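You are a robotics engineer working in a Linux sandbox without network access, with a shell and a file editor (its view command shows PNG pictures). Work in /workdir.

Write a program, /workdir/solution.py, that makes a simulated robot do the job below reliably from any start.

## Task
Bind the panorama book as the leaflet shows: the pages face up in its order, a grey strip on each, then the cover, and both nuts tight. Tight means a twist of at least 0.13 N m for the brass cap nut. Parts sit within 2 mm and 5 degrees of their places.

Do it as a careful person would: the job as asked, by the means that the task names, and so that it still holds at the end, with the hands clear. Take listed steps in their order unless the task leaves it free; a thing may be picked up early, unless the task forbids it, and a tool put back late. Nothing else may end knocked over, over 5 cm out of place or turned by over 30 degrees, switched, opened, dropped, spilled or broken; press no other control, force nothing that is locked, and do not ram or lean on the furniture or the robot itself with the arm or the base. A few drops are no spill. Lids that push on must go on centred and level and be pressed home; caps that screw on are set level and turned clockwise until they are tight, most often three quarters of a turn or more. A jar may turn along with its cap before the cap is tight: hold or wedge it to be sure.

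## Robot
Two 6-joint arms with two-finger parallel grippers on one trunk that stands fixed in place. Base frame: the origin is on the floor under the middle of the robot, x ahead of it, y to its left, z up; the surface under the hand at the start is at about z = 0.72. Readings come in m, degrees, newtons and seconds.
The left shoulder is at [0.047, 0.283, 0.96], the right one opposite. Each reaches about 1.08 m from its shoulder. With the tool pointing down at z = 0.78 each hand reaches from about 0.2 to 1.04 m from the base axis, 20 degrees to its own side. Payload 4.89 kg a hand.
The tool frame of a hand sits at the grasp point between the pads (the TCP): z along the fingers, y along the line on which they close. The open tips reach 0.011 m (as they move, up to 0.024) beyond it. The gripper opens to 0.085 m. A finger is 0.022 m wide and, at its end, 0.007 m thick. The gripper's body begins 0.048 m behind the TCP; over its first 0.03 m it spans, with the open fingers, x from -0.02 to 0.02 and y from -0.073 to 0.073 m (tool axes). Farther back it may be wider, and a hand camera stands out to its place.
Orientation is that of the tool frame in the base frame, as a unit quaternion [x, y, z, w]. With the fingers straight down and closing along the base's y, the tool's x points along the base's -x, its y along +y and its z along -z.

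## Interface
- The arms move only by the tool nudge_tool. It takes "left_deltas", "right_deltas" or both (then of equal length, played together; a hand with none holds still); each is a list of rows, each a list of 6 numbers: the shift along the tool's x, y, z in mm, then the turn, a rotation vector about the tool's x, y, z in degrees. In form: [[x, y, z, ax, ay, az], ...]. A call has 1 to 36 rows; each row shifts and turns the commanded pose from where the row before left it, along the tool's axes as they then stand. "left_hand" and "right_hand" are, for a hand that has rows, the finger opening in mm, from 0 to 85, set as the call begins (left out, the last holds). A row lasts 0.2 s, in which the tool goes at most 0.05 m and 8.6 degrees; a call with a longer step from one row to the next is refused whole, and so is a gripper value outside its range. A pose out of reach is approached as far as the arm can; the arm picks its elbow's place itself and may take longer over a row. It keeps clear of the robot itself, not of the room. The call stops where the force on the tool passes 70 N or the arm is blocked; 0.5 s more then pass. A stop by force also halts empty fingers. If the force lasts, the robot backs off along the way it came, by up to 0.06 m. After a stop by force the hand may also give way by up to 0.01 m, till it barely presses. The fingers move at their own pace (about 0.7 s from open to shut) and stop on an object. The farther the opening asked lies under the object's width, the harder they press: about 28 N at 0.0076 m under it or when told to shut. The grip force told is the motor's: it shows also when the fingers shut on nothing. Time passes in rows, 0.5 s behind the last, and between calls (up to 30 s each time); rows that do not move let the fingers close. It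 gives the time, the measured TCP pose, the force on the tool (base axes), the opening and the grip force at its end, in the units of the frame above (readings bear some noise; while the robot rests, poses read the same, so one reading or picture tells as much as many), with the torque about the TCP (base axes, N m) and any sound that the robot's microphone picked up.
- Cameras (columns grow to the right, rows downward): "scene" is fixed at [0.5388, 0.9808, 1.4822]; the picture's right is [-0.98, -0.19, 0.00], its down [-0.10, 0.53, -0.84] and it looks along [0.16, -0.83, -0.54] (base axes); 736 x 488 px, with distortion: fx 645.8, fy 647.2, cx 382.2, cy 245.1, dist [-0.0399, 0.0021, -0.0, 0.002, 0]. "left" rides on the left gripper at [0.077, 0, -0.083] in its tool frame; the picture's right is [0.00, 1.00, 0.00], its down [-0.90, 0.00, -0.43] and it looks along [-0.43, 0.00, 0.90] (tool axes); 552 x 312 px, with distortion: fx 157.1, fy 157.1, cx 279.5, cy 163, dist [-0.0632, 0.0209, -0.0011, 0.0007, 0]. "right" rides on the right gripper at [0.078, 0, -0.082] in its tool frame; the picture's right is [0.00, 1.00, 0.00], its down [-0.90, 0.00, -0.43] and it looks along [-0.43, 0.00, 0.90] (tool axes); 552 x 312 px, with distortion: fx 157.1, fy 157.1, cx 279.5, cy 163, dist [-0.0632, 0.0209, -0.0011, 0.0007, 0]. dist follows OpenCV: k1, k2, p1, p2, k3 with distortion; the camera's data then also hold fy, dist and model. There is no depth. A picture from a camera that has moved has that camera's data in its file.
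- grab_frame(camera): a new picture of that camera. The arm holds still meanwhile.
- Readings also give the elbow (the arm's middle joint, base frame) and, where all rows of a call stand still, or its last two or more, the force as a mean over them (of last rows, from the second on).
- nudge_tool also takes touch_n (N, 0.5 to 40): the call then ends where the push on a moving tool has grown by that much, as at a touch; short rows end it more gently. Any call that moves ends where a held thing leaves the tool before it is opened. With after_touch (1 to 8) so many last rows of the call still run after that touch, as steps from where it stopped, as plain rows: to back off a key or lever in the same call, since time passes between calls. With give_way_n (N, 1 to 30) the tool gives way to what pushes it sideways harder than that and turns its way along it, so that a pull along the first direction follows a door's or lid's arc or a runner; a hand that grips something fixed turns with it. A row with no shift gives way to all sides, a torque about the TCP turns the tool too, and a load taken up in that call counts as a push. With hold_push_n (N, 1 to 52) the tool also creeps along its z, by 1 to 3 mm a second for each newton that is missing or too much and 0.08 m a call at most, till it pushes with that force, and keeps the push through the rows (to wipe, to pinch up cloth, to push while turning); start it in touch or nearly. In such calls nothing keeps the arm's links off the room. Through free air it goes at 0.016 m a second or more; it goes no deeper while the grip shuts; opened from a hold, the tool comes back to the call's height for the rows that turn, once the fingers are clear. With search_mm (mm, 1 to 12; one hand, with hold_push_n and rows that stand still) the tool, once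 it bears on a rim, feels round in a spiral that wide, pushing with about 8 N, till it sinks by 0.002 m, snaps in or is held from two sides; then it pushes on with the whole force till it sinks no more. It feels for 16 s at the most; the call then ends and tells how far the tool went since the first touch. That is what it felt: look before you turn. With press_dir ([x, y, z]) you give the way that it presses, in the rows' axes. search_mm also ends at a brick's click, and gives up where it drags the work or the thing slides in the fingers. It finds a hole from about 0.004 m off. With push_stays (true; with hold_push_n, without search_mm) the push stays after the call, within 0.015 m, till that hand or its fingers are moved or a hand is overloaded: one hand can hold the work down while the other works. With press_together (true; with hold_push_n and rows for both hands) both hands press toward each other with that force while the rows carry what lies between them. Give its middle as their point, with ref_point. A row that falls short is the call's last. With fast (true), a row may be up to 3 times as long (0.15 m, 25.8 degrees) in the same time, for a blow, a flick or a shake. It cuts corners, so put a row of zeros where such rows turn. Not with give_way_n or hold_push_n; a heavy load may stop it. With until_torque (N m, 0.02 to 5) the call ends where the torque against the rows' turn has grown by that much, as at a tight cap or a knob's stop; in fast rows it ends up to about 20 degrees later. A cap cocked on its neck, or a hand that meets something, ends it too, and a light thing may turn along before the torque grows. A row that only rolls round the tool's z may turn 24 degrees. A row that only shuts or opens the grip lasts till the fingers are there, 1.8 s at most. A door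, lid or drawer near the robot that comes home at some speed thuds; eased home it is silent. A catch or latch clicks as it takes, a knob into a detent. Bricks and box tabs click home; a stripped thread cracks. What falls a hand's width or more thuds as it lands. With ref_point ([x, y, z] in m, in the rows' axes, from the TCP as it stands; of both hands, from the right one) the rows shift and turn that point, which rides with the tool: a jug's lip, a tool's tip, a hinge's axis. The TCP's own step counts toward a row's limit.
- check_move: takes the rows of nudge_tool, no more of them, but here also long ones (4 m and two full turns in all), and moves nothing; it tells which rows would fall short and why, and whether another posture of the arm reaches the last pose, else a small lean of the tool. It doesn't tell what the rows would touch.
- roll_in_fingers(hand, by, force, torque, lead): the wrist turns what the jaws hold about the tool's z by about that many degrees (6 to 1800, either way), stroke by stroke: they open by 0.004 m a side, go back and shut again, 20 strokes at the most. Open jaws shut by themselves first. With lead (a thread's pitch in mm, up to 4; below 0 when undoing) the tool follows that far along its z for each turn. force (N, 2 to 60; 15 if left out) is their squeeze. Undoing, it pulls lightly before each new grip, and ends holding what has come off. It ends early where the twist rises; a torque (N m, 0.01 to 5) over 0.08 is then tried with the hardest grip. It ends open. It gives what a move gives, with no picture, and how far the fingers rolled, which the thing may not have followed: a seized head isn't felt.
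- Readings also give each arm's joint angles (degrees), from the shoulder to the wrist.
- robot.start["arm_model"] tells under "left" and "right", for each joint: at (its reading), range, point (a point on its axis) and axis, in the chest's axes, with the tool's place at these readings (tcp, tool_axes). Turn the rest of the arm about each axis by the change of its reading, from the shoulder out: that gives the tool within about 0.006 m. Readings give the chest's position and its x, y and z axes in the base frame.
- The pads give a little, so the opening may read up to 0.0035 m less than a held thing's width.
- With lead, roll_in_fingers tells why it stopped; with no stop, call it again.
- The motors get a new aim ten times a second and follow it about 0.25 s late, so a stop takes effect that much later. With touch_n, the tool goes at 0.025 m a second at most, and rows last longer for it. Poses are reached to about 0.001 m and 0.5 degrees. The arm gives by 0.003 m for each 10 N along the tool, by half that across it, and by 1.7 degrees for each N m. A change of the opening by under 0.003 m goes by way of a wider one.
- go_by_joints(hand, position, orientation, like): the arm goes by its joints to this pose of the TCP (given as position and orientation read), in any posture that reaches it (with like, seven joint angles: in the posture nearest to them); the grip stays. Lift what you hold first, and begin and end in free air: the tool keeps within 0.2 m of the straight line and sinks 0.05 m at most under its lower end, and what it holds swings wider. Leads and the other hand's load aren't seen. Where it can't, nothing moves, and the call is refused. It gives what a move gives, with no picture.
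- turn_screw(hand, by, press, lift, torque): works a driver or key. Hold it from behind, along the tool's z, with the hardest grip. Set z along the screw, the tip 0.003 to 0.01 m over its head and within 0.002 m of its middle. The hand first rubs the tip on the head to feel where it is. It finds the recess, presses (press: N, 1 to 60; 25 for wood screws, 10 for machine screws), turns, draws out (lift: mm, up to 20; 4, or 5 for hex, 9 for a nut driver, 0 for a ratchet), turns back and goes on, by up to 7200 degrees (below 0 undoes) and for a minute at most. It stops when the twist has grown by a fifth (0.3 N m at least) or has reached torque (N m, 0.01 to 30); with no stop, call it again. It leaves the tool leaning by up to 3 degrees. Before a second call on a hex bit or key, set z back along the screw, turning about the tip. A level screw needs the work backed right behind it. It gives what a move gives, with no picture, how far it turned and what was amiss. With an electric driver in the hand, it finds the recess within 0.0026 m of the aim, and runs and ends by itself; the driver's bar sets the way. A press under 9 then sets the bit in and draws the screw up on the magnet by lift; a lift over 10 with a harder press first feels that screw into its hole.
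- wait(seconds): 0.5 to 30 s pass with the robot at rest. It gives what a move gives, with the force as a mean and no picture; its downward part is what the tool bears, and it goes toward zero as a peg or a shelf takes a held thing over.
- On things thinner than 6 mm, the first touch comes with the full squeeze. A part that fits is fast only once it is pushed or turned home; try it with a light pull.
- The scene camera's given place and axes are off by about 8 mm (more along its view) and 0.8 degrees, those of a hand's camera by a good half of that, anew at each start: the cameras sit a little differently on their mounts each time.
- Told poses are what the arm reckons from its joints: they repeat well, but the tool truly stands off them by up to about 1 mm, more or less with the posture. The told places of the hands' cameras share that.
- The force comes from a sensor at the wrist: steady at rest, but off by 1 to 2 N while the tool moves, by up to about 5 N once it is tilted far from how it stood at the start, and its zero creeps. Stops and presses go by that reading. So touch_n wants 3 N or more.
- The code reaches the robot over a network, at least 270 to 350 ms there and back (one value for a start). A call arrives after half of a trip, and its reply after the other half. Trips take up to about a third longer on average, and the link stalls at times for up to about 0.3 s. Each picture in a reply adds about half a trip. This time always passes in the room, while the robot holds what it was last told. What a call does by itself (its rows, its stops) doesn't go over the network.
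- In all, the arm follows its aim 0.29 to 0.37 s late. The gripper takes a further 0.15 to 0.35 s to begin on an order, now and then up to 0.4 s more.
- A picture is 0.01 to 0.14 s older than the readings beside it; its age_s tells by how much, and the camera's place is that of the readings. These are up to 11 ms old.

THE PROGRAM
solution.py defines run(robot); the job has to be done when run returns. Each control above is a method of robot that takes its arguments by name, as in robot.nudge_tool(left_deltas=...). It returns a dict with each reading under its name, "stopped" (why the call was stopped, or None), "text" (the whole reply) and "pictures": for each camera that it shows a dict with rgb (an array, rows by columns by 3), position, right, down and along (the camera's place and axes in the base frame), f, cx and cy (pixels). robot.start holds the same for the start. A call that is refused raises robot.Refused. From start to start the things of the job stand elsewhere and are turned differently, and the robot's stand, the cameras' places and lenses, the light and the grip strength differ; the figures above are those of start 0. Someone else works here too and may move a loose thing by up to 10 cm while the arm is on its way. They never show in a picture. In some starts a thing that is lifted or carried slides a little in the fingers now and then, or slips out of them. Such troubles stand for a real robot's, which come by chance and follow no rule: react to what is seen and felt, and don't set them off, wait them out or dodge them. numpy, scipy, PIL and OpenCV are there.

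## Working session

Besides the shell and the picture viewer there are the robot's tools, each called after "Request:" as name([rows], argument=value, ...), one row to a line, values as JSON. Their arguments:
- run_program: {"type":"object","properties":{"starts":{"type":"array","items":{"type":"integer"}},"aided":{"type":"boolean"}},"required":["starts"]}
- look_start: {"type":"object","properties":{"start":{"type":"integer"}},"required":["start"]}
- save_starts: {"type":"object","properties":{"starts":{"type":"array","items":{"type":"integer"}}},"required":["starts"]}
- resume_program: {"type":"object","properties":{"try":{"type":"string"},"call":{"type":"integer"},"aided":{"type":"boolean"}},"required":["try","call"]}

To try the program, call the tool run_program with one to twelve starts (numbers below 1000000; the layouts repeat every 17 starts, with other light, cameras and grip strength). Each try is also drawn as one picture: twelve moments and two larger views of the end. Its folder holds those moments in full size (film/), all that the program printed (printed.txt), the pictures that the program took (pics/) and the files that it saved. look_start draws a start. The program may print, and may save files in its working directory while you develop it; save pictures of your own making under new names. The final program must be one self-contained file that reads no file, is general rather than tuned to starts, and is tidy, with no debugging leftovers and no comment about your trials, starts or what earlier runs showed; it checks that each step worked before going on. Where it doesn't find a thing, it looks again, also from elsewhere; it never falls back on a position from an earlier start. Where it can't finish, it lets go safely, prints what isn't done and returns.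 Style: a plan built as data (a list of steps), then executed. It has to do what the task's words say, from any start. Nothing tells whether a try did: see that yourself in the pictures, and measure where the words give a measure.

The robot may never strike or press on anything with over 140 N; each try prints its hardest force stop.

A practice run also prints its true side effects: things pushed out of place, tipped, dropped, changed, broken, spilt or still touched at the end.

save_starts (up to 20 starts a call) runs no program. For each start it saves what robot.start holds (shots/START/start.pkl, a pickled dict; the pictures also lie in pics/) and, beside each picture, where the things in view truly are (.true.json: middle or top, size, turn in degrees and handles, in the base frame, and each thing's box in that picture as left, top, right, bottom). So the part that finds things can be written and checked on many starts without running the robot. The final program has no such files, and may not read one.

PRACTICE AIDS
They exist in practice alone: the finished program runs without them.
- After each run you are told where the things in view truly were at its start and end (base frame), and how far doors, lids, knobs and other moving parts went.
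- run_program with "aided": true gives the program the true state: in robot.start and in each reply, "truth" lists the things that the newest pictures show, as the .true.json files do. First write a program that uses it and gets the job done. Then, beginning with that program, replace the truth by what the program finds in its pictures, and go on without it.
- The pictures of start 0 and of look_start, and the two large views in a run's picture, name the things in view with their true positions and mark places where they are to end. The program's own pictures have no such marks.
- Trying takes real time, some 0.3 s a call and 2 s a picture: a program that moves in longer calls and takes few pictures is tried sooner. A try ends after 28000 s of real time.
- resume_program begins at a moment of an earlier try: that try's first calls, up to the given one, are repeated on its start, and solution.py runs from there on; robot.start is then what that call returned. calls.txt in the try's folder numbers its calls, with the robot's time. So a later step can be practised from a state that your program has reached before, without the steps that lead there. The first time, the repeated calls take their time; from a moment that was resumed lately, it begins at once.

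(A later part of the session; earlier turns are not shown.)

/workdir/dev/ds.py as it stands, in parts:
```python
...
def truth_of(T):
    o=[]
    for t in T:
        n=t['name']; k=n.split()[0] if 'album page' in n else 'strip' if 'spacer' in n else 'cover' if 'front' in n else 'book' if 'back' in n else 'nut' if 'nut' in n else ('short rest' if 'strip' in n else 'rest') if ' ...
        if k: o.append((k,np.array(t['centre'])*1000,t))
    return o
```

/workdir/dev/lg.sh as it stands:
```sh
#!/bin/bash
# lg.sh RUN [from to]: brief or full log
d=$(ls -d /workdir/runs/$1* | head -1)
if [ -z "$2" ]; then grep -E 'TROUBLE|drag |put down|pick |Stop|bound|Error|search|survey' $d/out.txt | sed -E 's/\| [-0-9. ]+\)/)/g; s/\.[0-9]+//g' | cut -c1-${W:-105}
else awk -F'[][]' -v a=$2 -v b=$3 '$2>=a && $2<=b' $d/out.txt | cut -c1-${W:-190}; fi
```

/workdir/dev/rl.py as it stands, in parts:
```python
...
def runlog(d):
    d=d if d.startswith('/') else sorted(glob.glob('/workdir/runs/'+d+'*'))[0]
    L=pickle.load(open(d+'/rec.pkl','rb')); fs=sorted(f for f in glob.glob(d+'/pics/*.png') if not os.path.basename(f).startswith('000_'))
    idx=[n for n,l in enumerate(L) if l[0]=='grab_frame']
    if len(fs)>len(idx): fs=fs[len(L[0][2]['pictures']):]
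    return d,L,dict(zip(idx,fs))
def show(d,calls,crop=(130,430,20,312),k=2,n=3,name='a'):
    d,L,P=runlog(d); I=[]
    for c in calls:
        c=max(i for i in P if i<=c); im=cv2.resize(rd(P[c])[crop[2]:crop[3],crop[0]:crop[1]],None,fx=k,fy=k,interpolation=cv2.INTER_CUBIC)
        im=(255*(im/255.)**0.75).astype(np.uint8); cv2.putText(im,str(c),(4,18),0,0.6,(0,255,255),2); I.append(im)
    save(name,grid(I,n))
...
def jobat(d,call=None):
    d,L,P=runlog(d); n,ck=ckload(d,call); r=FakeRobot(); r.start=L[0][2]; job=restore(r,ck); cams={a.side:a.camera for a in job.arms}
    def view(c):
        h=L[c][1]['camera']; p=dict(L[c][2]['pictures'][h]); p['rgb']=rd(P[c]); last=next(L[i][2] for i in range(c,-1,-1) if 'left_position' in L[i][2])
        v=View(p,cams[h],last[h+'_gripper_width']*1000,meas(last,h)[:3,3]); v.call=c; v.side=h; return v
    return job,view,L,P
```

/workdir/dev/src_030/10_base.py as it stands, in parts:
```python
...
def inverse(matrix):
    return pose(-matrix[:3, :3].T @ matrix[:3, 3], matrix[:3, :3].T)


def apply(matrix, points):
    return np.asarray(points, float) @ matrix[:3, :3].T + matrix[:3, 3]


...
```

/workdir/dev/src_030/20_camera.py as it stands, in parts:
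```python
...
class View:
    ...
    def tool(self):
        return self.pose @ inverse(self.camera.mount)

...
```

Request:
run_program(starts=[36,39,57,58,51,47,49,52,54,55,60,46], aided=true)

```text
start 36: the program ran to its end; ended at 1191 s after 553 calls; force stops 0; side effects: none; picture: runs/030_start36/film.png
truly, at the start (base frame, m): red album page middle [0.877, 0.312, 0.74], turned 2.0 degrees; spacer strip middle [0.694, 0.055, 0.739], turned -3.0 degrees; yellow album page middle [0.677, -0.109, 0.742], turned -23.0 degrees; spacer strip middle [0.691, 0.008, 0.739], turned -3.0 degrees; green album page middle [0.661, 0.27, 0.74], turned -96.0 degrees; spacer strip middle [0.907, 0.163, 0.722], turned 94.0 degrees; blue album page middle [0.884, -0.307, 0.74], turned 76.0 degrees; spacer strip middle [0.685, -0.084, 0.739], turned -8.0 degrees; purple album page middle [0.748, 0.261, 0.74], turned -96.0 degrees; spacer strip middle [0.917, -0.016, 0.722], turned 76.0 degrees; front album cover middle [0.697, -0.283, 0.735], turned 176.0 degrees; brass cap nut middle [0.861, 0.132, 0.726], turned -73.0 degrees; brass cap nut middle [0.935, 0.108, 0.726], turned 54.0 degrees; cover rest middle [0.771, -0.287, 0.728], turned -108.0 degrees; strip rest middle [0.688, -0.039, 0.728], turned -3.0 degrees; page rest middle [0.748, 0.261, 0.728], turned -96.0 degrees
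truly, at the end (base frame, m): red album page middle [0.84, 0.0, 0.744], turned -90.0 degrees; yellow album page middle [0.84, -0.001, 0.749], turned -90.0 degrees; green album page middle [0.84, 0.0, 0.755], turned -90.0 degrees; blue album page middle [0.84, 0.0, 0.76], turned -90.0 degrees; purple album page middle [0.84, 0.0, 0.766], turned -90.0 degrees; front album cover middle [0.84, 0.0, 0.77], turned -90.0 degrees; brass cap nut middle [0.86, 0.045, 0.778], turned 179.0 degrees; brass cap nut middle [0.703, -0.046, 0.734], turned 150.0 degrees; yellow felt pen middle [0.8, 0.626, 0.795], turned -90.0 degrees; red felt pen middle [0.85, 0.626, 0.795], turned -90.0 degrees; blue felt pen middle [0.85, 0.674, 0.795], turned -90.0 degrees
34.] -> [([702.2, -47.8, 733.8], 0, 0.98)]
[553] Stopped: the nut did not meet the post. Not done: screw 1; tighten 1; tighten 0; tighten 1; withdraw
 real 1309 cpu 83

start 39: the program ran to its end; ended at 1778 s after 802 calls; force stops 0; side effects: none; picture: runs/030_start39/film.png
truly, at the start (base frame, m): red album page middle [0.915, 0.092, 0.74], turned 109.0 degrees; spacer strip middle [1.007, -0.069, 0.722], turned 80.0 degrees; yellow album page middle [0.805, -0.435, 0.74], turned -90.0 degrees; spacer strip middle [0.663, -0.222, 0.722], turned 89.0 degrees; green album page middle [0.703, -0.057, 0.74], turned -61.0 degrees; spacer strip middle [0.645, -0.148, 0.726], turned -122.0 degrees; blue album page middle [0.95, -0.356, 0.735], turned -127.0 degrees; spacer strip middle [0.769, -0.252, 0.736], turned 15.0 degrees; purple album page middle [0.805, 0.035, 0.74], turned -90.0 degrees; spacer strip middle [0.797, -0.159, 0.735], turned 90.0 degrees; front album cover middle [0.717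, -0.435, 0.739], turned -90.0 degrees; brass cap nut middle [0.866, -0.072, 0.726], turned -148.0 degrees; brass cap nut middle [0.939, -0.27, 0.726], turned 51.0 degrees; cover rest middle [0.805, -0.435, 0.728], turned -90.0 degrees; strip rest middle [0.748, -0.2, 0.728], turned 0.0 degrees; page rest middle [0.805, 0.035, 0.728], turned -90.0 degrees
truly, at the end (base frame, m): red album page middle [0.889, -0.201, 0.744], turned -90.0 degrees; yellow album page middle [0.89, -0.201, 0.749], turned -90.0 degrees; green album page middle [0.889, -0.2, 0.755], turned -90.0 degrees; blue album page middle [0.889, -0.2, 0.76], turned -90.0 degrees; purple album page middle [0.89, -0.2, 0.766], turned -90.0 degrees; spacer strip middle [0.91, -0.2, 0.766], turned 90.0 degrees; front album cover middle [0.89, -0.2, 0.77], turned -90.0 degrees; brass cap nut middle [0.91, -0.155, 0.778], turned 112.0 degrees; brass cap nut middle [0.91, -0.245, 0.778], turned -82.0 degrees; pen ring middle [0.72, 0.6, 0.728], turned -78.0 degrees; green clip cup middle [0.72, 0.495, 0.741], turned -90.0 degrees; red clip cup middle [0.72, 0.41, 0.741], turned -90.0 degrees; orange felt pen middle [0.85, 0.474, 0.795], turned -90.0 degrees
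 row 10 (right hand): the torque grew by the amount asked; the commanded pose is now the measured one
[801] == step withdraw
[802] The book is bound.
 real 1896 cpu 153

start 57: the program ran to its end; ended at 1354 s after 634 calls; force stops 0; side effects: none; picture: runs/030_start57/film.png
truly, at the start (base frame, m): red album page middle [0.867, 0.28, 0.734], turned -92.0 degrees; spacer strip middle [0.66, 0.144, 0.738], turned -140.0 degrees; yellow album page middle [0.733, -0.282, 0.74], turned -91.0 degrees; spacer strip middle [0.867, 0.111, 0.726], turned -14.0 degrees; green album page middle [0.693, 0.272, 0.735], turned 180.0 degrees; spacer strip middle [0.621, -0.1, 0.722], turned 91.0 degrees; blue album page middle [0.809, -0.332, 0.739], turned -90.0 degrees; spacer strip middle [0.781, -0.056, 0.728], turned 91.0 degrees; purple album page middle [0.66, 0.029, 0.739], turned 176.0 degrees; spacer strip middle [0.705, -0.147, 0.739], turned 1.0 degrees; front album cover middle [0.623, -0.264, 0.739], turned -65.0 degrees; brass cap nut middle [0.933, 0.053, 0.726], turned -52.0 degrees; brass cap nut middle [0.902, -0.003, 0.726], turned 28.0 degrees; cover rest middle [0.733, -0.282, 0.728], turned -91.0 degrees; strip rest middle [0.704, -0.053, 0.728], turned 1.0 degrees; page rest middle [0.737, 0.199, 0.728], turned -85.0 degrees
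truly, at the end (base frame, m): red album page middle [0.84, -0.05, 0.744], turned -90.0 degrees; spacer strip middle [0.86, -0.05, 0.755], turned 90.0 degrees; yellow album page middle [0.839, -0.05, 0.749], turned -90.0 degrees; green album page middle [0.84, -0.051, 0.755], turned -90.0 degrees; blue album page middle [0.84, -0.051, 0.76], turned -90.0 degrees; spacer strip middle [0.792, -0.056, 0.722], turned 88.0 degrees; purple album page middle [0.84, -0.05, 0.766], turned -91.0 degrees; front album cover middle [0.623, -0.264, 0.739], turned -65.0 degrees; brass cap nut middle [0.933, 0.053, 0.726], turned -52.0 degrees; brass cap nut middle [0.902, -0.003, 0.726], turned 28.0 degrees
34] Stopped: found no strip part that can be taken. Not done: thread strip; thread cover; screw 0; screw 1; tighten 1; tighten 0; tighten 1; withdraw
 real 1173 cpu 107

start 58: the program ran to its end; ended at 1594 s after 639 calls; force stops 1, the hardest at 70 N; side effects: none; picture: runs/030_start58/film.png
truly, at the start (base frame, m): red album page middle [0.925, 0.17, 0.723], turned 62.0 degrees; spacer strip middle [0.59, 0.211, 0.722], turned -91.0 degrees; yellow album page middle [0.717, -0.084, 0.74], turned -14.0 degrees; spacer strip middle [0.655, 0.097, 0.736], turned -36.0 degrees; green album page middle [0.67, 0.24, 0.74], turned -90.0 degrees; spacer strip middle [0.713, -0.121, 0.73], turned 1.0 degrees; blue album page middle [0.907, -0.31, 0.736], turned -13.0 degrees; spacer strip middle [0.714, 0.026, 0.736], turned 47.0 degrees; purple album page middle [0.81, 0.163, 0.738], turned -89.0 degrees; spacer strip middle [0.932, -0.132, 0.722], turned -108.0 degrees; front album cover middle [0.631, -0.246, 0.736], turned -87.0 degrees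; brass cap nut middle [0.952, 0.123, 0.726], turned 119.0 degrees; brass cap nut middle [0.899, 0.04, 0.726], turned 149.0 degrees; cover rest middle [0.761, -0.246, 0.728], turned -89.0 degrees; page rest middle [0.758, 0.24, 0.728], turned -90.0 degrees
truly, at the end (base frame, m): red album page middle [0.84, 0.0, 0.744], turned -90.0 degrees; spacer strip middle [0.86, 0.0, 0.745], turned -89.0 degrees; yellow album page middle [0.84, 0.0, 0.749], turned -90.0 degrees; spacer strip middle [0.86, 0.0, 0.756], turned 91.0 degrees; green album page middle [0.84, 0.0, 0.755], turned -89.0 degrees; spacer strip middle [0.86, 0.0, 0.75], turned 91.0 degrees; blue album page middle [0.84, 0.0, 0.76], turned -89.0 degrees; spacer strip middle [0.86, 0.0, 0.766], turned -89.0 degrees; purple album page middle [0.84, 0.0, 0.766], turned -89.0 degrees; spacer strip middle [0.86, 0.0, 0.761], turned -89.0 degrees; front album cover middle [0.84, 0.0, 0.77], turned -90.0 degrees; brass cap nut middle [0.86, -0.045, 0.778], turned -107.0 degrees; brass cap nut middle [0.86, 0.045, 0.778], turned 22.0 degrees; red felt pen middle [0.85, 0.626, 0.795], turned -90.0 degrees; blue felt pen middle [0.85, 0.674, 0.795], turned -90.0 degrees
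n row 3 (right hand): the torque grew by the amount asked; the commanded pose is now the measured one
[638] == step withdraw
[639] The book is bound.
 real 2003 cpu 106

start 51: the program ran to its end; ended at 2453 s after 794 calls; force stops 0; side effects: none; picture: runs/030_start51/film.png
truly, at the start (base frame, m): red album page middle [0.666, -0.019, 0.74], turned 8.0 degrees; spacer strip middle [0.666, 0.055, 0.728], turned -18.0 degrees; yellow album page middle [0.768, -0.318, 0.74], turned -91.0 degrees; spacer strip middle [0.94, 0.146, 0.729], turned -92.0 degrees; green album page middle [0.912, 0.135, 0.734], turned 49.0 degrees; spacer strip middle [0.679, -0.068, 0.739], turned -1.0 degrees; blue album page middle [0.903, -0.306, 0.733], turned 75.0 degrees; spacer strip middle [0.589, 0.082, 0.722], turned 78.0 degrees; purple album page middle [0.724, 0.275, 0.732], turned -174.0 degrees; spacer strip middle [0.733, -0.116, 0.739], turned -124.0 degrees; front album cover middle [0.665, -0.355, 0.737], turned 79.0 degrees; brass cap nut middle [0.92, -0.115, 0.726], turned -41.0 degrees; brass cap nut middle [0.898, -0.004, 0.726], turned 76.0 degrees; page rest middle [0.755, 0.185, 0.728], turned -90.0 degrees; cover rest middle [0.768, -0.318, 0.728], turned -91.0 degrees; strip rest middle [0.679, -0.068, 0.728], turned -1.0 degrees
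truly, at the end (base frame, m): red album page middle [0.84, -0.05, 0.744], turned -90.0 degrees; spacer strip middle [0.86, -0.05, 0.766], turned 89.0 degrees; yellow album page middle [0.84, -0.05, 0.749], turned -91.0 degrees; green album page middle [0.84, -0.05, 0.755], turned -91.0 degrees; blue album page middle [0.84, -0.05, 0.76], turned -91.0 degrees; purple album page middle [0.84, -0.05, 0.766], turned -90.0 degrees; front album cover middle [0.841, -0.049, 0.77], turned -91.0 degrees; brass cap nut middle [0.86, -0.005, 0.778], turned -129.0 degrees; brass cap nut middle [0.86, -0.095, 0.778], turned -40.0 degrees
 row 10 (right hand): the torque grew by the amount asked; the commanded pose is now the measured one
[793] == step withdraw
[794] The book is bound.
 real 4940 cpu 103

start 47: the program ran to its end; ended at 1763 s after 777 calls; force stops 0; side effects: none; picture: runs/030_start47/film.png
truly, at the start (base frame, m): red album page middle [0.68, -0.016, 0.742], turned 60.0 degrees; spacer strip middle [0.64, 0.024, 0.737], turned 167.0 degrees; yellow album page middle [0.697, -0.165, 0.74], turned -169.0 degrees; spacer strip middle [0.631, -0.062, 0.738], turned 33.0 degrees; green album page middle [0.872, 0.093, 0.737], turned -18.0 degrees; spacer strip middle [0.92, 0.004, 0.728], turned 106.0 degrees; blue album page middle [0.871, -0.244, 0.732], turned -95.0 degrees; spacer strip middle [0.679, -0.12, 0.739], turned 3.0 degrees; purple album page middle [0.698, 0.214, 0.737], turned -149.0 degrees; spacer strip middle [0.718, -0.445, 0.73], turned -137.0 degrees; front album cover middle [0.656, -0.319, 0.737], turned 21.0 degrees; brass cap nut middle [0.995, 0.124, 0.726], turned 89.0 degrees; brass cap nut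 middle [0.941, -0.113, 0.726], turned 12.0 degrees; page rest middle [0.755, 0.185, 0.728], turned -90.0 degrees; cover rest middle [0.748, -0.339, 0.728], turned -72.0 degrees; strip rest middle [0.678, -0.073, 0.728], turned 2.0 degrees
truly, at the end (base frame, m): red album page middle [0.839, -0.05, 0.744], turned -90.0 degrees; yellow album page middle [0.84, -0.05, 0.749], turned -91.0 degrees; green album page middle [0.84, -0.05, 0.755], turned -91.0 degrees; blue album page middle [0.84, -0.049, 0.76], turned -91.0 degrees; purple album page middle [0.84, -0.049, 0.766], turned -90.0 degrees; front album cover middle [0.84, -0.049, 0.77], turned -90.0 degrees; brass cap nut middle [0.86, -0.095, 0.778], turned 121.0 degrees; brass cap nut middle [0.86, -0.005, 0.778], turned -175.0 degrees; pen block middle [0.85, 0.6, 0.738], turned -90.0 degrees
n row 5 (right hand): the torque grew by the amount asked; the commanded pose is now the measured one
[776] == step withdraw
[777] The book is bound.
 real 2189 cpu 115

start 49: the program ran to its end; ended at 1866 s after 668 calls; force stops 0; side effects: none; picture: runs/030_start49/film.png
truly, at the start (base frame, m): red album page middle [0.698, -0.014, 0.74], turned -158.0 degrees; spacer strip middle [0.678, 0.084, 0.722], turned 173.0 degrees; yellow album page middle [0.741, -0.294, 0.74], turned -93.0 degrees; spacer strip middle [0.924, -0.032, 0.723], turned 99.0 degrees; green album page middle [0.934, 0.063, 0.723], turned -103.0 degrees; spacer strip middle [0.844, 0.175, 0.737], turned -95.0 degrees; blue album page middle [0.866, -0.252, 0.739], turned 59.0 degrees; spacer strip middle [0.697, -0.093, 0.739], turned -3.0 degrees; purple album page middle [0.649, 0.196, 0.74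], turned 90.0 degrees; spacer strip middle [0.679, -0.153, 0.739], turned -13.0 degrees; front album cover middle [0.653, -0.29, 0.739], turned -93.0 degrees; brass cap nut middle [0.953, -0.221, 0.726], turned 81.0 degrees; brass cap nut middle [0.887, 0.082, 0.726], turned 25.0 degrees; page rest middle [0.75, 0.21, 0.728], turned -89.0 degrees; cover rest middle [0.741, -0.294, 0.728], turned -93.0 degrees; strip rest middle [0.7, -0.046, 0.728], turned -3.0 degrees
truly, at the end (base frame, m): red album page middle [0.84, -0.05, 0.744], turned -90.0 degrees; spacer strip middle [0.86, -0.05, 0.766], turned 90.0 degrees; yellow album page middle [0.84, -0.05, 0.749], turned -90.0 degrees; spacer strip middle [0.86, -0.05, 0.756], turned -90.0 degrees; green album page middle [0.84, -0.05, 0.755], turned -90.0 degrees; spacer strip middle [0.86, -0.05, 0.761], turned 90.0 degrees; blue album page middle [0.84, -0.05, 0.76], turned -90.0 degrees; spacer strip middle [0.86, -0.05, 0.75], turned 90.0 degrees; purple album page middle [0.84, -0.05, 0.766], turned -90.0 degrees; spacer strip middle [0.86, -0.05, 0.745], turned 90.0 degrees; front album cover middle [0.84, -0.05, 0.77], turned -90.0 degrees; brass cap nut middle [0.86, -0.095, 0.778], turned -22.0 degrees; brass cap nut middle [0.86, -0.005, 0.778], turned -102.0 degrees; red clip cup middle [0.67, 0.56, 0.741], turned -90.0 degrees; green clip cup middle [0.67, 0.645, 0.741], turned -90.0 degrees; pen ring middle [0.67, 0.75, 0.728], turned -78.0 degrees
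n row 3 (right hand): the torque grew by the amount asked; the commanded pose is now the measured one
[667] == step withdraw
[668] The book is bound.
 real 3314 cpu 95

start 52: the program ran to its end; ended at 1379 s after 621 calls; force stops 0; side effects: none; picture: runs/030_start52/film.png
truly, at the start (base frame, m): red album page middle [0.898, 0.252, 0.733], turned 88.0 degrees; spacer strip middle [0.698, 0.093, 0.739], turned 0.0 degrees; yellow album page middle [0.708, -0.128, 0.733], turned -24.0 degrees; spacer strip middle [0.6, 0.041, 0.722], turned 95.0 degrees; green album page middle [0.712, 0.302, 0.738], turned -68.0 degrees; spacer strip middle [0.766, 0.109, 0.738], turned 172.0 degrees; blue album page middle [0.883, -0.258, 0.736], turned 107.0 degrees; spacer strip middle [0.914, 0.104, 0.723], turned 10.0 degrees; purple album page middle [0.691, 0.012, 0.74], turned -150.0 degrees; spacer strip middle [0.825, -0.098, 0.738], turned 31.0 degrees; front album cover middle [0.661, -0.349, 0.737], turned 114.0 degrees; brass cap nut middle [0.909, -0.123, 0.726], turned -69.0 degrees; brass cap nut middle [0.922, -0.023, 0.726], turned -61.0 degrees; cover rest middle [0.755, -0.286, 0.728], turned -71.0 degrees; strip rest middle [0.698, 0.0, 0.728], turned 0.0 degrees; page rest middle [0.756, 0.269, 0.728], turned -93.0 degrees
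truly, at the end (base frame, m): red album page middle [0.84, -0.001, 0.744], turned -90.0 degrees; spacer strip middle [0.859, 0.001, 0.761], turned 90.0 degrees; yellow album page middle [0.839, 0.0, 0.749], turned -90.0 degrees; spacer strip middle [0.86, 0.0, 0.766], turned -91.0 degrees; green album page middle [0.84, 0.0, 0.755], turned -90.0 degrees; spacer strip middle [0.86, 0.0, 0.75], turned -90.0 degrees; blue album page middle [0.839, 0.001, 0.76], turned -90.0 degrees; spacer strip middle [0.86, 0.0, 0.756], turned -90.0 degrees; purple album page middle [0.84, 0.0, 0.766], turned -91.0 degrees; spacer strip middle [0.86, 0.001, 0.745], turned -90.0 degrees; front album cover middle [0.84, 0.001, 0.77], turned -90.0 degrees; brass cap nut middle [0.86, 0.045, 0.778], turned 145.0 degrees; brass cap nut middle [0.86, -0.045, 0.778], turned -38.0 degrees; red clip cup middle [0.67, 0.61, 0.741], turned -90.0 degrees; green clip cup middle [0.67, 0.695, 0.741], turned -90.0 degrees; yellow felt pen middle [0.8, 0.626, 0.795], turned -90.0 degrees
n row 3 (right hand): the torque grew by the amount asked; the commanded pose is now the measured one
[620] == step withdraw
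[621] The book is bound.
 real 1596 cpu 88

start 54: the program ran to its end; ended at 966 s after 475 calls; force stops 0; side effects: none; picture: runs/030_start54/film.png
truly, at the start (base frame, m): red album page middle [0.866, 0.179, 0.74], turned 56.0 degrees; spacer strip middle [0.656, 0.003, 0.735], turned -100.0 degrees; yellow album page middle [0.714, -0.049, 0.736], turned -118.0 degrees; spacer strip middle [0.7, 0.122, 0.731], turned 171.0 degrees; green album page middle [0.662, 0.146, 0.74], turned -89.0 degrees; spacer strip middle [0.6, -0.04, 0.722], turned 89.0 degrees; blue album page middle [0.917, -0.083, 0.723], turned -91.0 degrees; spacer strip middle [0.605, 0.142, 0.722], turned 84.0 degrees; purple album page middle [0.745, 0.274, 0.738], turned -85.0 degrees; spacer strip middle [0.628, -0.165, 0.731], turned -117.0 degrees; front album cover middle [0.827, -0.331, 0.734], turned -96.0 degrees; brass cap nut middle [0.816, -0.101, 0.726], turned 12.0 degrees; brass cap nut middle [0.899, 0.04, 0.726], turned -138.0 degrees; page rest middle [0.755, 0.235, 0.728], turned -90.0 degrees; cover rest middle [0.755, -0.235, 0.728], turned -90.0 degrees; strip rest middle [0.698, 0.0, 0.728], turned 0.0 degrees
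truly, at the end (base frame, m): red album page middle [0.839, -0.001, 0.744], turned -90.0 degrees; spacer strip middle [0.67, 0.0, 0.73], turned -93.0 degrees; yellow album page middle [0.84, 0.0, 0.749], turned -91.0 degrees; spacer strip middle [0.86, 0.0, 0.755], turned -90.0 degrees; green album page middle [0.84, 0.0, 0.755], turned -90.0 degrees; spacer strip middle [0.859, -0.001, 0.745], turned 90.0 degrees; blue album page middle [0.84, 0.0, 0.76], turned -90.0 degrees; spacer strip middle [0.86, -0.001, 0.75], turned -90.0 degrees; purple album page middle [0.84, 0.0, 0.766], turned -90.0 degrees; spacer strip middle [0.86, 0.0, 0.761], turned 90.0 degrees; front album cover middle [0.827, -0.331, 0.734], turned -96.0 degrees; brass cap nut middle [0.816, -0.101, 0.726], turned 12.0 degrees; brass cap nut middle [0.894, 0.069, 0.726], turned -132.0 degrees

[475] Stopped: the fingers came down on something. Not done: thread strip; thread cover; screw 0; screw 1; tighten 1; tighten 0; tighten 1; withdraw
 real 892 cpu 77

start 55: the program ran to its end; ended at 1237 s after 548 calls; force stops 0; side effects: none; picture: runs/030_start55/film.png
truly, at the start (base frame, m): red album page middle [0.912, 0.216, 0.737], turned -133.0 degrees; spacer strip middle [0.76, 0.081, 0.722], turned 176.0 degrees; yellow album page middle [0.88, -0.297, 0.732], turned 38.0 degrees; spacer strip middle [0.694, -0.152, 0.739], turned 172.0 degrees; green album page middle [0.707, 0.179, 0.74], turned -87.0 degrees; spacer strip middle [0.698, -0.05, 0.739], turned 0.0 degrees; blue album page middle [0.681, 0.026, 0.74], turned -28.0 degrees; spacer strip middle [0.727, -0.188, 0.722], turned 7.0 degrees; purple album page middle [0.785, 0.239, 0.74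], turned 87.0 degrees; spacer strip middle [0.723, -0.137, 0.736], turned 170.0 degrees; front album cover middle [0.696, -0.282, 0.735], turned 148.0 degrees; brass cap nut middle [0.637, 0.225, 0.726], turned -50.0 degrees; brass cap nut middle [0.946, -0.156, 0.726], turned -81.0 degrees; cover rest middle [0.733, -0.293, 0.728], turned -93.0 degrees; strip rest middle [0.698, -0.05, 0.728], turned 0.0 degrees; page rest middle [0.795, 0.183, 0.728], turned -87.0 degrees
truly, at the end (base frame, m): red album page middle [0.839, -0.049, 0.744], turned -90.0 degrees; spacer strip middle [0.86, -0.05, 0.766], turned -90.0 degrees; yellow album page middle [0.84, -0.05, 0.749], turned -90.0 degrees; spacer strip middle [0.86, -0.049, 0.75], turned -90.0 degrees; green album page middle [0.84, -0.049, 0.755], turned -90.0 degrees; spacer strip middle [0.86, -0.049, 0.745], turned -90.0 degrees; blue album page middle [0.84, -0.049, 0.76], turned -90.0 degrees; spacer strip middle [0.86, -0.05, 0.761], turned 90.0 degrees; purple album page middle [0.84, -0.05, 0.766], turned -90.0 degrees; spacer strip middle [0.86, -0.05, 0.756], turned -90.0 degrees; front album cover middle [0.84, -0.049, 0.77], turned -90.0 degrees; brass cap nut middle [0.86, -0.005, 0.778], turned 178.0 degrees; brass cap nut middle [0.86, -0.095, 0.778], turned 95.0 degrees; red felt pen middle [0.85, 0.576, 0.795], turned -90.0 degrees
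n row 3 (right hand): the torque grew by the amount asked; the commanded pose is now the measured one
[547] == step withdraw
[548] The book is bound.
 real 1435 cpu 78

start 60: the program ran to its end; ended at 1173 s after 531 calls; force stops 0; side effects: none; picture: runs/030_start60/film.png
truly, at the start (base frame, m): red album page middle [0.928, 0.201, 0.723], turned -85.0 degrees; spacer strip middle [0.862, 0.114, 0.737], turned 81.0 degrees; yellow album page middle [0.87, -0.364, 0.74], turned -151.0 degrees; spacer strip middle [0.698, -0.003, 0.739], turned 0.0 degrees; green album page middle [0.673, 0.156, 0.737], turned -94.0 degrees; spacer strip middle [0.853, -0.212, 0.733], turned 24.0 degrees; blue album page middle [0.662, -0.051, 0.738], turned -2.0 degrees; spacer strip middle [0.871, -0.325, 0.73], turned 152.0 degrees; purple album page middle [0.759, 0.14, 0.739], turned -80.0 degrees; spacer strip middle [0.942, -0.159, 0.722], turned -104.0 degrees; front album cover middle [0.67, -0.271, 0.739], turned -99.0 degrees; brass cap nut middle [0.915, -0.047, 0.726], turned 151.0 degrees; brass cap nut middle [0.961, 0.022, 0.726], turned 70.0 degrees; cover rest middle [0.757, -0.285, 0.728], turned -99.0 degrees; strip rest middle [0.698, -0.05, 0.728], turned 0.0 degrees; page rest middle [0.754, 0.185, 0.728], turned -90.0 degrees
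truly, at the end (base frame, m): red album page middle [0.84, -0.051, 0.744], turned -90.0 degrees; yellow album page middle [0.839, -0.05, 0.749], turned -90.0 degrees; green album page middle [0.84, -0.05, 0.755], turned -90.0 degrees; blue album page middle [0.839, -0.05, 0.76], turned -90.0 degrees; purple album page middle [0.839, -0.051, 0.766], turned -90.0 degrees; front album cover middle [0.84, -0.05, 0.77], turned -90.0 degrees; brass cap nut middle [0.86, -0.005, 0.778], turned -19.0 degrees; brass cap nut middle [0.86, -0.095, 0.778], turned -177.0 degrees
n row 3 (right hand): the torque grew by the amount asked; the commanded pose is now the measured one
[530] == step withdraw
[531] The book is bound.
 real 1506 cpu 99

start 46: the program ran to its end; ended at 1234 s after 588 calls; force stops 0; side effects: none; picture: runs/030_start46/film.png
truly, at the start (base frame, m): red album page middle [0.915, 0.129, 0.727], turned 97.0 degrees; spacer strip middle [0.928, -0.058, 0.728], turned -88.0 degrees; yellow album page middle [0.677, -0.367, 0.737], turned -2.0 degrees; spacer strip middle [0.607, 0.134, 0.722], turned 73.0 degrees; green album page middle [0.664, 0.076, 0.74], turned -106.0 degrees; spacer strip middle [0.6, -0.212, 0.722], turned -81.0 degrees; blue album page middle [0.875, -0.254, 0.739], turned -39.0 degrees; spacer strip middle [0.728, -0.194, 0.735], turned 135.0 degrees; purple album page middle [0.692, 0.266, 0.734], turned 58.0 degrees; spacer strip middle [0.727, -0.088, 0.737], turned 176.0 degrees; front album cover middle [0.65, -0.24, 0.739], turned -76.0 degrees; brass cap nut middle [0.93, 0.018, 0.726], turned 10.0 degrees; brass cap nut middle [0.92, -0.229, 0.726], turned -171.0 degrees; cover rest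 middle [0.745, -0.302, 0.728], turned -92.0 degrees; page rest middle [0.76, 0.167, 0.728], turned -92.0 degrees; strip rest middle [0.696, -0.066, 0.728], turned -2.0 degrees
truly, at the end (base frame, m): red album page middle [0.84, -0.05, 0.744], turned -90.0 degrees; yellow album page middle [0.841, -0.049, 0.749], turned -90.0 degrees; green album page middle [0.84, -0.049, 0.755], turned -90.0 degrees; blue album page middle [0.841, -0.05, 0.76], turned -90.0 degrees; purple album page middle [0.841, -0.05, 0.766], turned -90.0 degrees; front album cover middle [0.841, -0.049, 0.77], turned -90.0 degrees; brass cap nut middle [0.86, -0.095, 0.778], turned 41.0 degrees; brass cap nut middle [0.861, -0.005, 0.778], turned 100.0 degrees
n row 2 (right hand): the torque grew by the amount asked; the commanded pose is now the measured one
[587] == step withdraw
[588] The book is bound.
 real 1514 cpu 76
```

```bash
cd /workdir/dev; for s in 36 39 57 58 51 47 49 52 54 55 60 46; do echo "== $s"; grep -E 'TROUBLE|drag |w [24]/' ../runs/030_start$s/out.txt | sed -E 's/\| [-0-9. ]+\)/)/g; s/\.[0-9]+//g; s/stopped: stopped in row [0-9]+ \([a-z ]+\)//; s/; the commanded.*//' | cut -c1-100; done
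```

```text
== 36
[442] TROUBLE the right arm : the held thing left the tool
[463] TROUBLE the nut has slid in the fingers
[488] TROUBLE the nut has slid in the fingers
[513] TROUBLE the nut has slid in the fingers
[515] TROUBLE the right arm : the held thing left the tool
[543] TROUBLE the nut did not meet the post
[546] TROUBLE the right arm : the held thing left the tool
== 39
[75] TROUBLE the right arm : the held thing left the tool
[215] drag strip right True (662 -221 720 ) [-21.  22.   0.] (0 4 27 )
[260] TROUBLE the right arm : the held thing left the tool
[302] drag strip right True (1006 -68 720 ) [ -51. -111.    0.] (-4 12 30 )
[356] drag strip right False (1006 -70 720 ) [-68.  31.   0.] (-6 -7 26 )
[423] pick strip right (797 -158 733 ) 0 cost 10 w 4/18 True (0 -28 1 )
[432] TROUBLE the fingers missed the strip part
[437] drag strip right True (793 -158 730 ) [-25. -14.   0.] (-1 -4 27 )
[448] drag strip right True (793 -158 729 ) [-25.  14.   0.] (-21 -3 27 )
[459] drag strip right True (793 -158 729 ) [-25. -14.   0.] (18 -3 27 )
[470] drag strip right True (788 -161 729 ) [-32.  -0.   0.] (-40 -10 25 )
[481] drag strip right True (788 -161 727 ) [-28.  16.   0.] (40 -4 27 )
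[530] drag strip right False (786 -159 730 ) [   1. -150.    0.] (84 -10 21 )
[584] TROUBLE the right arm : the held thing left the tool
[686] TROUBLE the nut has slid in the fingers
== 57
[339] drag strip right True (621 -99 720 ) [-22.  21.   0.] (-0 4 27 )
[361] TROUBLE the fingers missed the strip part
[370] drag strip right True (612 -88 720 ) [-28.  16.   0.] (20 0 27 )
[445] pick strip right (780 -55 727 ) 0 cost 8 w 4/14 True (30 26 1 )
[454] TROUBLE the fingers missed the strip part
[492] TROUBLE found no strip part that can be taken
[526] TROUBLE found no strip part that can be taken
[560] TROUBLE found no strip part that can be taken
[599] TROUBLE found no strip part that can be taken
[633] TROUBLE found no strip part that can be taken
== 58
[148] TROUBLE the fingers missed the strip part
== 51
== 47
[64] TROUBLE the right arm : the held thing left the tool
[292] TROUBLE the blue part has moved
[393] TROUBLE the strip part does not lie on the posts
[568] TROUBLE the right arm stopped: fell short
[583] TROUBLE the left arm : the held thing left the tool
[619] TROUBLE the right arm : the held thing left the tool
[643] TROUBLE the nut did not meet the post
[668] TROUBLE the nut has slid in the fingers
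== 49
[206] TROUBLE the strip part has moved
[571] TROUBLE the left arm stopped: fell short
== 52
[107] TROUBLE the fingers missed the strip part
[151] TROUBLE the right arm : the held thing left the tool
== 54
[92] TROUBLE the left arm : the held thing left the tool
[228] TROUBLE the left arm : the held thing left the tool
[362] TROUBLE the fingers missed the strip part
[376] TROUBLE the fingers missed the strip part
[390] TROUBLE the fingers missed the strip part
[406] TROUBLE the fingers missed the strip part
[411] drag strip left True (664 5 726 ) [32. -2.  0.] (-20 4 27 )
[422] drag strip left True (668 4 726 ) [32. -2.  0.] (-40 4 27 )
[435] drag strip left True (669 3 726 ) [ 14. -29.   0.] (-20 -3 27 )
[459] TROUBLE the fingers came down on something
[473] TROUBLE the fingers came down on something
== 55
== 60
== 46
[305] TROUBLE the left arm : the held thing left the tool
```

```bash
cd /workdir/dev; W=150 ./lg.sh 030_start36 420 553 | grep -v -E 'moves|last look|home' | cut -c1-150 | head -70
```

```text
[420]   no touch (-0.6 -0.1 -0.4 | 0.0 -0.2 -0.2) growth 0.6
[421]   grip 18.0 13.3 (-0.6 -0.1 -0.4 | 0.0 -0.2 -0.2) [ 0.2 -0.7  0. ]
[423]     held (0.4 0.1 0.0 | 0.0 0.0 0.0) (0.4 0.3 0.0 | 0.0 0.0 0.0) met 5 4 0.38
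[423] put down nut (710.5 -0.4 728.0 | -0.0 -0.0 -93.5) roll 0 cost 4.5 (0.0 0.0 -0.0 | -0.0 0.0 -0.0)
[425]     held (0.4 0.1 -0.0 | 0.0 0.0 0.0) (-3.3 1.4 -0.0 | 0.0 0.0 0.0) met 6 4 0.77
[433] inspect r nut [709.  -2. 734.] -> [([709.5, -1.8, 733.8], 0, 0.98)]
[433] pick nut right (709.5 -1.8 728.0 | -0.0 -0.0 -93.5) 0.98 cost 0.0 w 18/28 False (-0.0 0.0 27.2 | -0.0 -0.0 0.0)
[438]   no touch (1.7 -0.2 -0.7 | 0.0 0.2 -0.1) growth 0.6
[439]   grip 18.0 13.4 (1.5 -0.5 -0.7 | 0.2 0.1 0.0) [-0.3  0.3  0.4]
[441]     held (-1.1 0.0 0.0 | 0.0 0.0 0.0) (-7.6 0.8 0.0 | 0.0 0.0 0.0) met 7 4 0.79
[442] TROUBLE the right arm stopped: stopped in row 8 (right hand): the held thing left the tool; the commanded pose is now the measured one
[447] inspect r nut [724.   0. 734.] -> [([719.7, -4.9, 725.8], 0, 0.98)]
[447] pick nut right (719.7 -4.9 720.0 | 0.0 0.0 0.0) 0.98 cost 2.9 w 18/28 True (-0.0 0.0 32.2 | -0.0 -0.0 -0.0)
[451]   touch (0.0 -0.5 1.1 | -0.0 0.0 -0.4) growth 0.6
[452]   press (0.0 -0.5 1.1 | -0.0 0.0 -0.4) [-1.3 -0.4  4.7] short -0.5
[453]   grip 17.7 12.7 (0.0 -0.8 0.6 | -0.0 0.0 -0.3) [-1.1  0.   5.3]
[455]     held (-2.0 -0.1 0.0 | 0.0 0.0 0.0) (7.4 0.2 0.0 | 0.0 0.0 0.0) met 7 7 0.75
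[457]     held (2.1 -0.0 0.0 | 0.0 0.0 0.0) (7.2 0.8 0.0 | 0.0 0.0 0.0) met 1 5 0.83
[459]     held (3.3 0.1 0.0 | 0.0 0.0 0.0) (7.2 0.3 -0.0 | 0.0 0.0 0.0) met 0 5 0.88
[461]     held (2.2 0.1 0.0 | 0.0 0.0 0.0) (7.4 0.4 0.0 | 0.0 0.0 0.0) met 0 6 0.87
[463]     held (-1.9 -0.1 0.0 | 0.0 0.0 0.0) (7.1 -0.2 0.0 | 0.0 0.0 0.0) met 3 4 0.47
[463] TROUBLE the nut has slid in the fingers
[464] put down nut (708.1 -40.3 728.0 | -0.0 -0.0 -93.5) roll 0 cost 4.0 (0.0 -0.0 -0.0 | 0.0 0.0 -0.0)
[467]     held (-1.7 -0.1 0.0 | 0.0 0.0 0.0) (7.3 0.1 0.0 | 0.0 0.0 0.0) met 5 7 0.72
[474] inspect r nut [708. -40. 734.] -> [([708.0, -33.1, 725.8], 0, 0.98)]
[474] pick nut right (708.0 -33.1 720.0 | 0.0 0.0 0.0) 0.98 cost 2.9 w 18/28 True (-0.0 0.0 32.2 | 0.0 -0.0 0.0)
[478]   touch (-0.5 1.6 0.7 | -0.3 -0.1 -0.0) growth 0.6
[479]   press (-0.5 1.6 0.8 | -0.2 -0.2 0.1) [-1.5  0.1  4.3] short -0.2
[480]   grip 18.0 14.0 (-0.7 0.7 0.4 | 0.0 0.0 0.1) [-2.  -1.   4.7]
[482]     held (0.2 0.0 -0.0 | 0.0 0.0 0.0) (12.0 -0.6 -0.0 | 0.0 0.0 0.0) met 7 4 0.79
[484]     held (-1.4 0.0 0.0 | 0.0 0.0 0.0) (9.7 -0.5 0.0 | 0.0 0.0 0.0) met 1 5 0.34
[486]     held (-0.1 -0.0 0.0 | 0.0 0.0 0.0) (9.3 -0.3 0.0 | 0.0 0.0 0.0) met 1 4 0.40
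[488]     held (-1.3 0.1 0.0 | 0.0 0.0 0.0) (9.2 -0.1 0.0 | 0.0 0.0 0.0) met 1 5 0.29
[488] TROUBLE the nut has slid in the fingers
[489] put down nut (708.1 -40.3 728.0 | -0.0 -0.0 -93.5) roll 0 cost 4.0 (0.0 -0.0 -0.0 | -0.0 0.0 -0.0)
[492]     held (0.3 -0.1 0.0 | 0.0 0.0 0.0) (9.7 0.1 0.0 | 0.0 0.0 0.0) met 5 8 0.72
[499] inspect r nut [708. -40. 734.] -> [([708.3, -34.1, 725.8], 0, 0.98)]
[499] pick nut right (708.3 -34.1 720.0 | 0.0 0.0 0.0) 0.98 cost 2.9 w 18/28 True (-0.0 0.0 32.2 | 0.0 -0.0 0.0)
[503]   touch (-0.9 1.3 0.8 | -0.3 -0.1 0.1) growth 0.6
[504]   press (-0.9 1.4 0.9 | -0.2 -0.0 0.1) [-1.5  0.2  4.6] short -0.2
[505]   grip 18.0 13.4 (-1.0 0.8 0.4 | 0.0 0.0 0.1) [-1.1 -0.3  5.2]
[507]     held (-0.1 -0.0 -0.0 | 0.0 0.0 0.0) (11.1 -0.7 0.0 | 0.0 0.0 0.0) met 7 4 0.74
[509]     held (-0.4 0.0 0.0 | 0.0 0.0 0.0) (9.1 -0.0 0.0 | 0.0 0.0 0.0) met 2 3 0.38
[511]     held (-0.6 -0.0 0.0 | 0.0 0.0 0.0) (9.6 0.1 0.0 | 0.0 0.0 0.0) met 2 4 0.32
[513]     held (-1.0 0.1 -0.0 | 0.0 0.0 0.0) (9.1 0.3 0.0 | 0.0 0.0 0.0) met 1 5 0.35
[513] TROUBLE the nut has slid in the fingers
[514] put down nut (708.1 -40.3 728.0 | -0.0 -0.0 -93.5) roll 0 cost 4.0 (0.0 -0.0 0.0 | 0.0 -0.0 0.0)
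[515] TROUBLE the right arm stopped: stopped in row 36 (right hand): the held thing left the tool; the commanded pose is now the measured one
[520] inspect r nut [714. -41. 734.] -> [([720.2, -2.6, 725.8], 0, 0.77)]
[520] pick nut right (720.2 -2.6 720.0 | 0.0 0.0 0.0) 0.77 cost 2.9 w 18/28 True (-0.0 0.0 32.2 | 0.0 -0.0 0.0)
[524]   touch (-0.1 1.2 0.8 | -0.1 0.2 -0.1) growth 0.6
[525]   press (-0.1 1.3 0.9 | -0.0 0.1 -0.1) [-1.5  0.1  4.5] short -0.3
[526]   grip 19.7 14.9 (-0.5 0.3 0.5 | 0.1 0.0 -0.1) [-0.8 -1.4  4.6]
[528]     held (-0.3 0.4 -0.0 | 0.0 0.0 0.0) (-0.3 0.4 0.0 | 0.0 0.0 0.0) met 7 7 0.73
[530]     held (-0.4 0.4 0.0 | 0.0 0.0 0.0) (-0.6 0.7 0.0 | 0.0 0.0 0.0) met 4 5 0.39
[532]     held (0.2 -0.0 0.0 | 0.0 0.0 0.0) (10.0 0.0 0.0 | 0.0 0.0 0.0) met 3 7 0.54
[534]     held (0.3 -0.3 -0.0 | 0.0 0.0 0.0) (-0.9 0.5 -0.0 | 0.0 0.0 0.0) met 4 4 0.55
[536]     held (-0.1 -0.2 0.0 | 0.0 0.0 0.0) (10.3 0.3 0.0 | 0.0 0.0 0.0) met 4 7 0.52
[538]     held (0.1 -0.0 0.0 | 0.0 0.0 0.0) (0.1 -1.0 0.0 | 0.0 0.0 0.0) met 4 4 0.55
[540]     held (-0.1 0.1 0.0 | 0.0 0.0 0.0) (9.9 -0.2 -0.0 | 0.0 0.0 0.0) met 4 7 0.54
[542]     held (0.3 0.0 -0.0 | 0.0 0.0 0.0) (0.4 -1.1 0.0 | 0.0 0.0 0.0) met 5 5 0.53
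[543] TROUBLE the nut did not meet the post
[544] put down nut (708.1 -40.3 728.0 | -0.0 -0.0 -93.5) roll 0 cost 3.9 (0.0 -0.0 -0.0 | 0.0 -0.0 0.0)
[546] TROUBLE the right arm stopped: stopped in row 4 (right hand): the held thing left the tool; the commanded pose is now the measured one
[551] inspect r nut [708. -39. 734.] -> [([702.2, -47.8, 733.8], 0, 0.98)]
[553] Stopped: the nut did not meet the post. Not done: screw 1; tighten 1; tighten 0; tighten 1; withdraw
```

```bash
cd /workdir/dev; python3 - <<'EOF'
from rl import *
d,L,P=runlog('030_start36')
cs=[423,425,441,455,457,463,482,484,528,532,447,520]
show('030_start36',cs,(220,340,130,250),3,4)
job,view,L,P=jobat('030_start36',420)
for c in cs[:10]:
    v=view(c); print(c,[(apply(inverse(v.tool),x).round(1).tolist(),round(t['tilt'])) for k,x,t in truth_of(L[c][2]['truth']) if k=='nut' and np.linalg.norm(x-v.tool[:3,3])<60])
EOF
```

```text
423 [([-1.8, 0.2, 21.5], 0)]
425 [([-1.2, -0.4, 23.3], 0)]
441 [([-0.0, 0.4, 21.8], 0)]
455 [([-0.9, -1.7, 17.9], 0)]
457 [([-0.6, -0.9, 18.2], 0)]
463 [([-0.2, -1.4, 18.5], 0)]
482 [([-2.9, 0.6, 18.5], 0)]
484 [([-2.2, -1.8, 18.3], 0)]
528 [([1.4, 1.4, 14.7], 89)]
532 [([1.7, -1.0, 14.9], 89)]
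```

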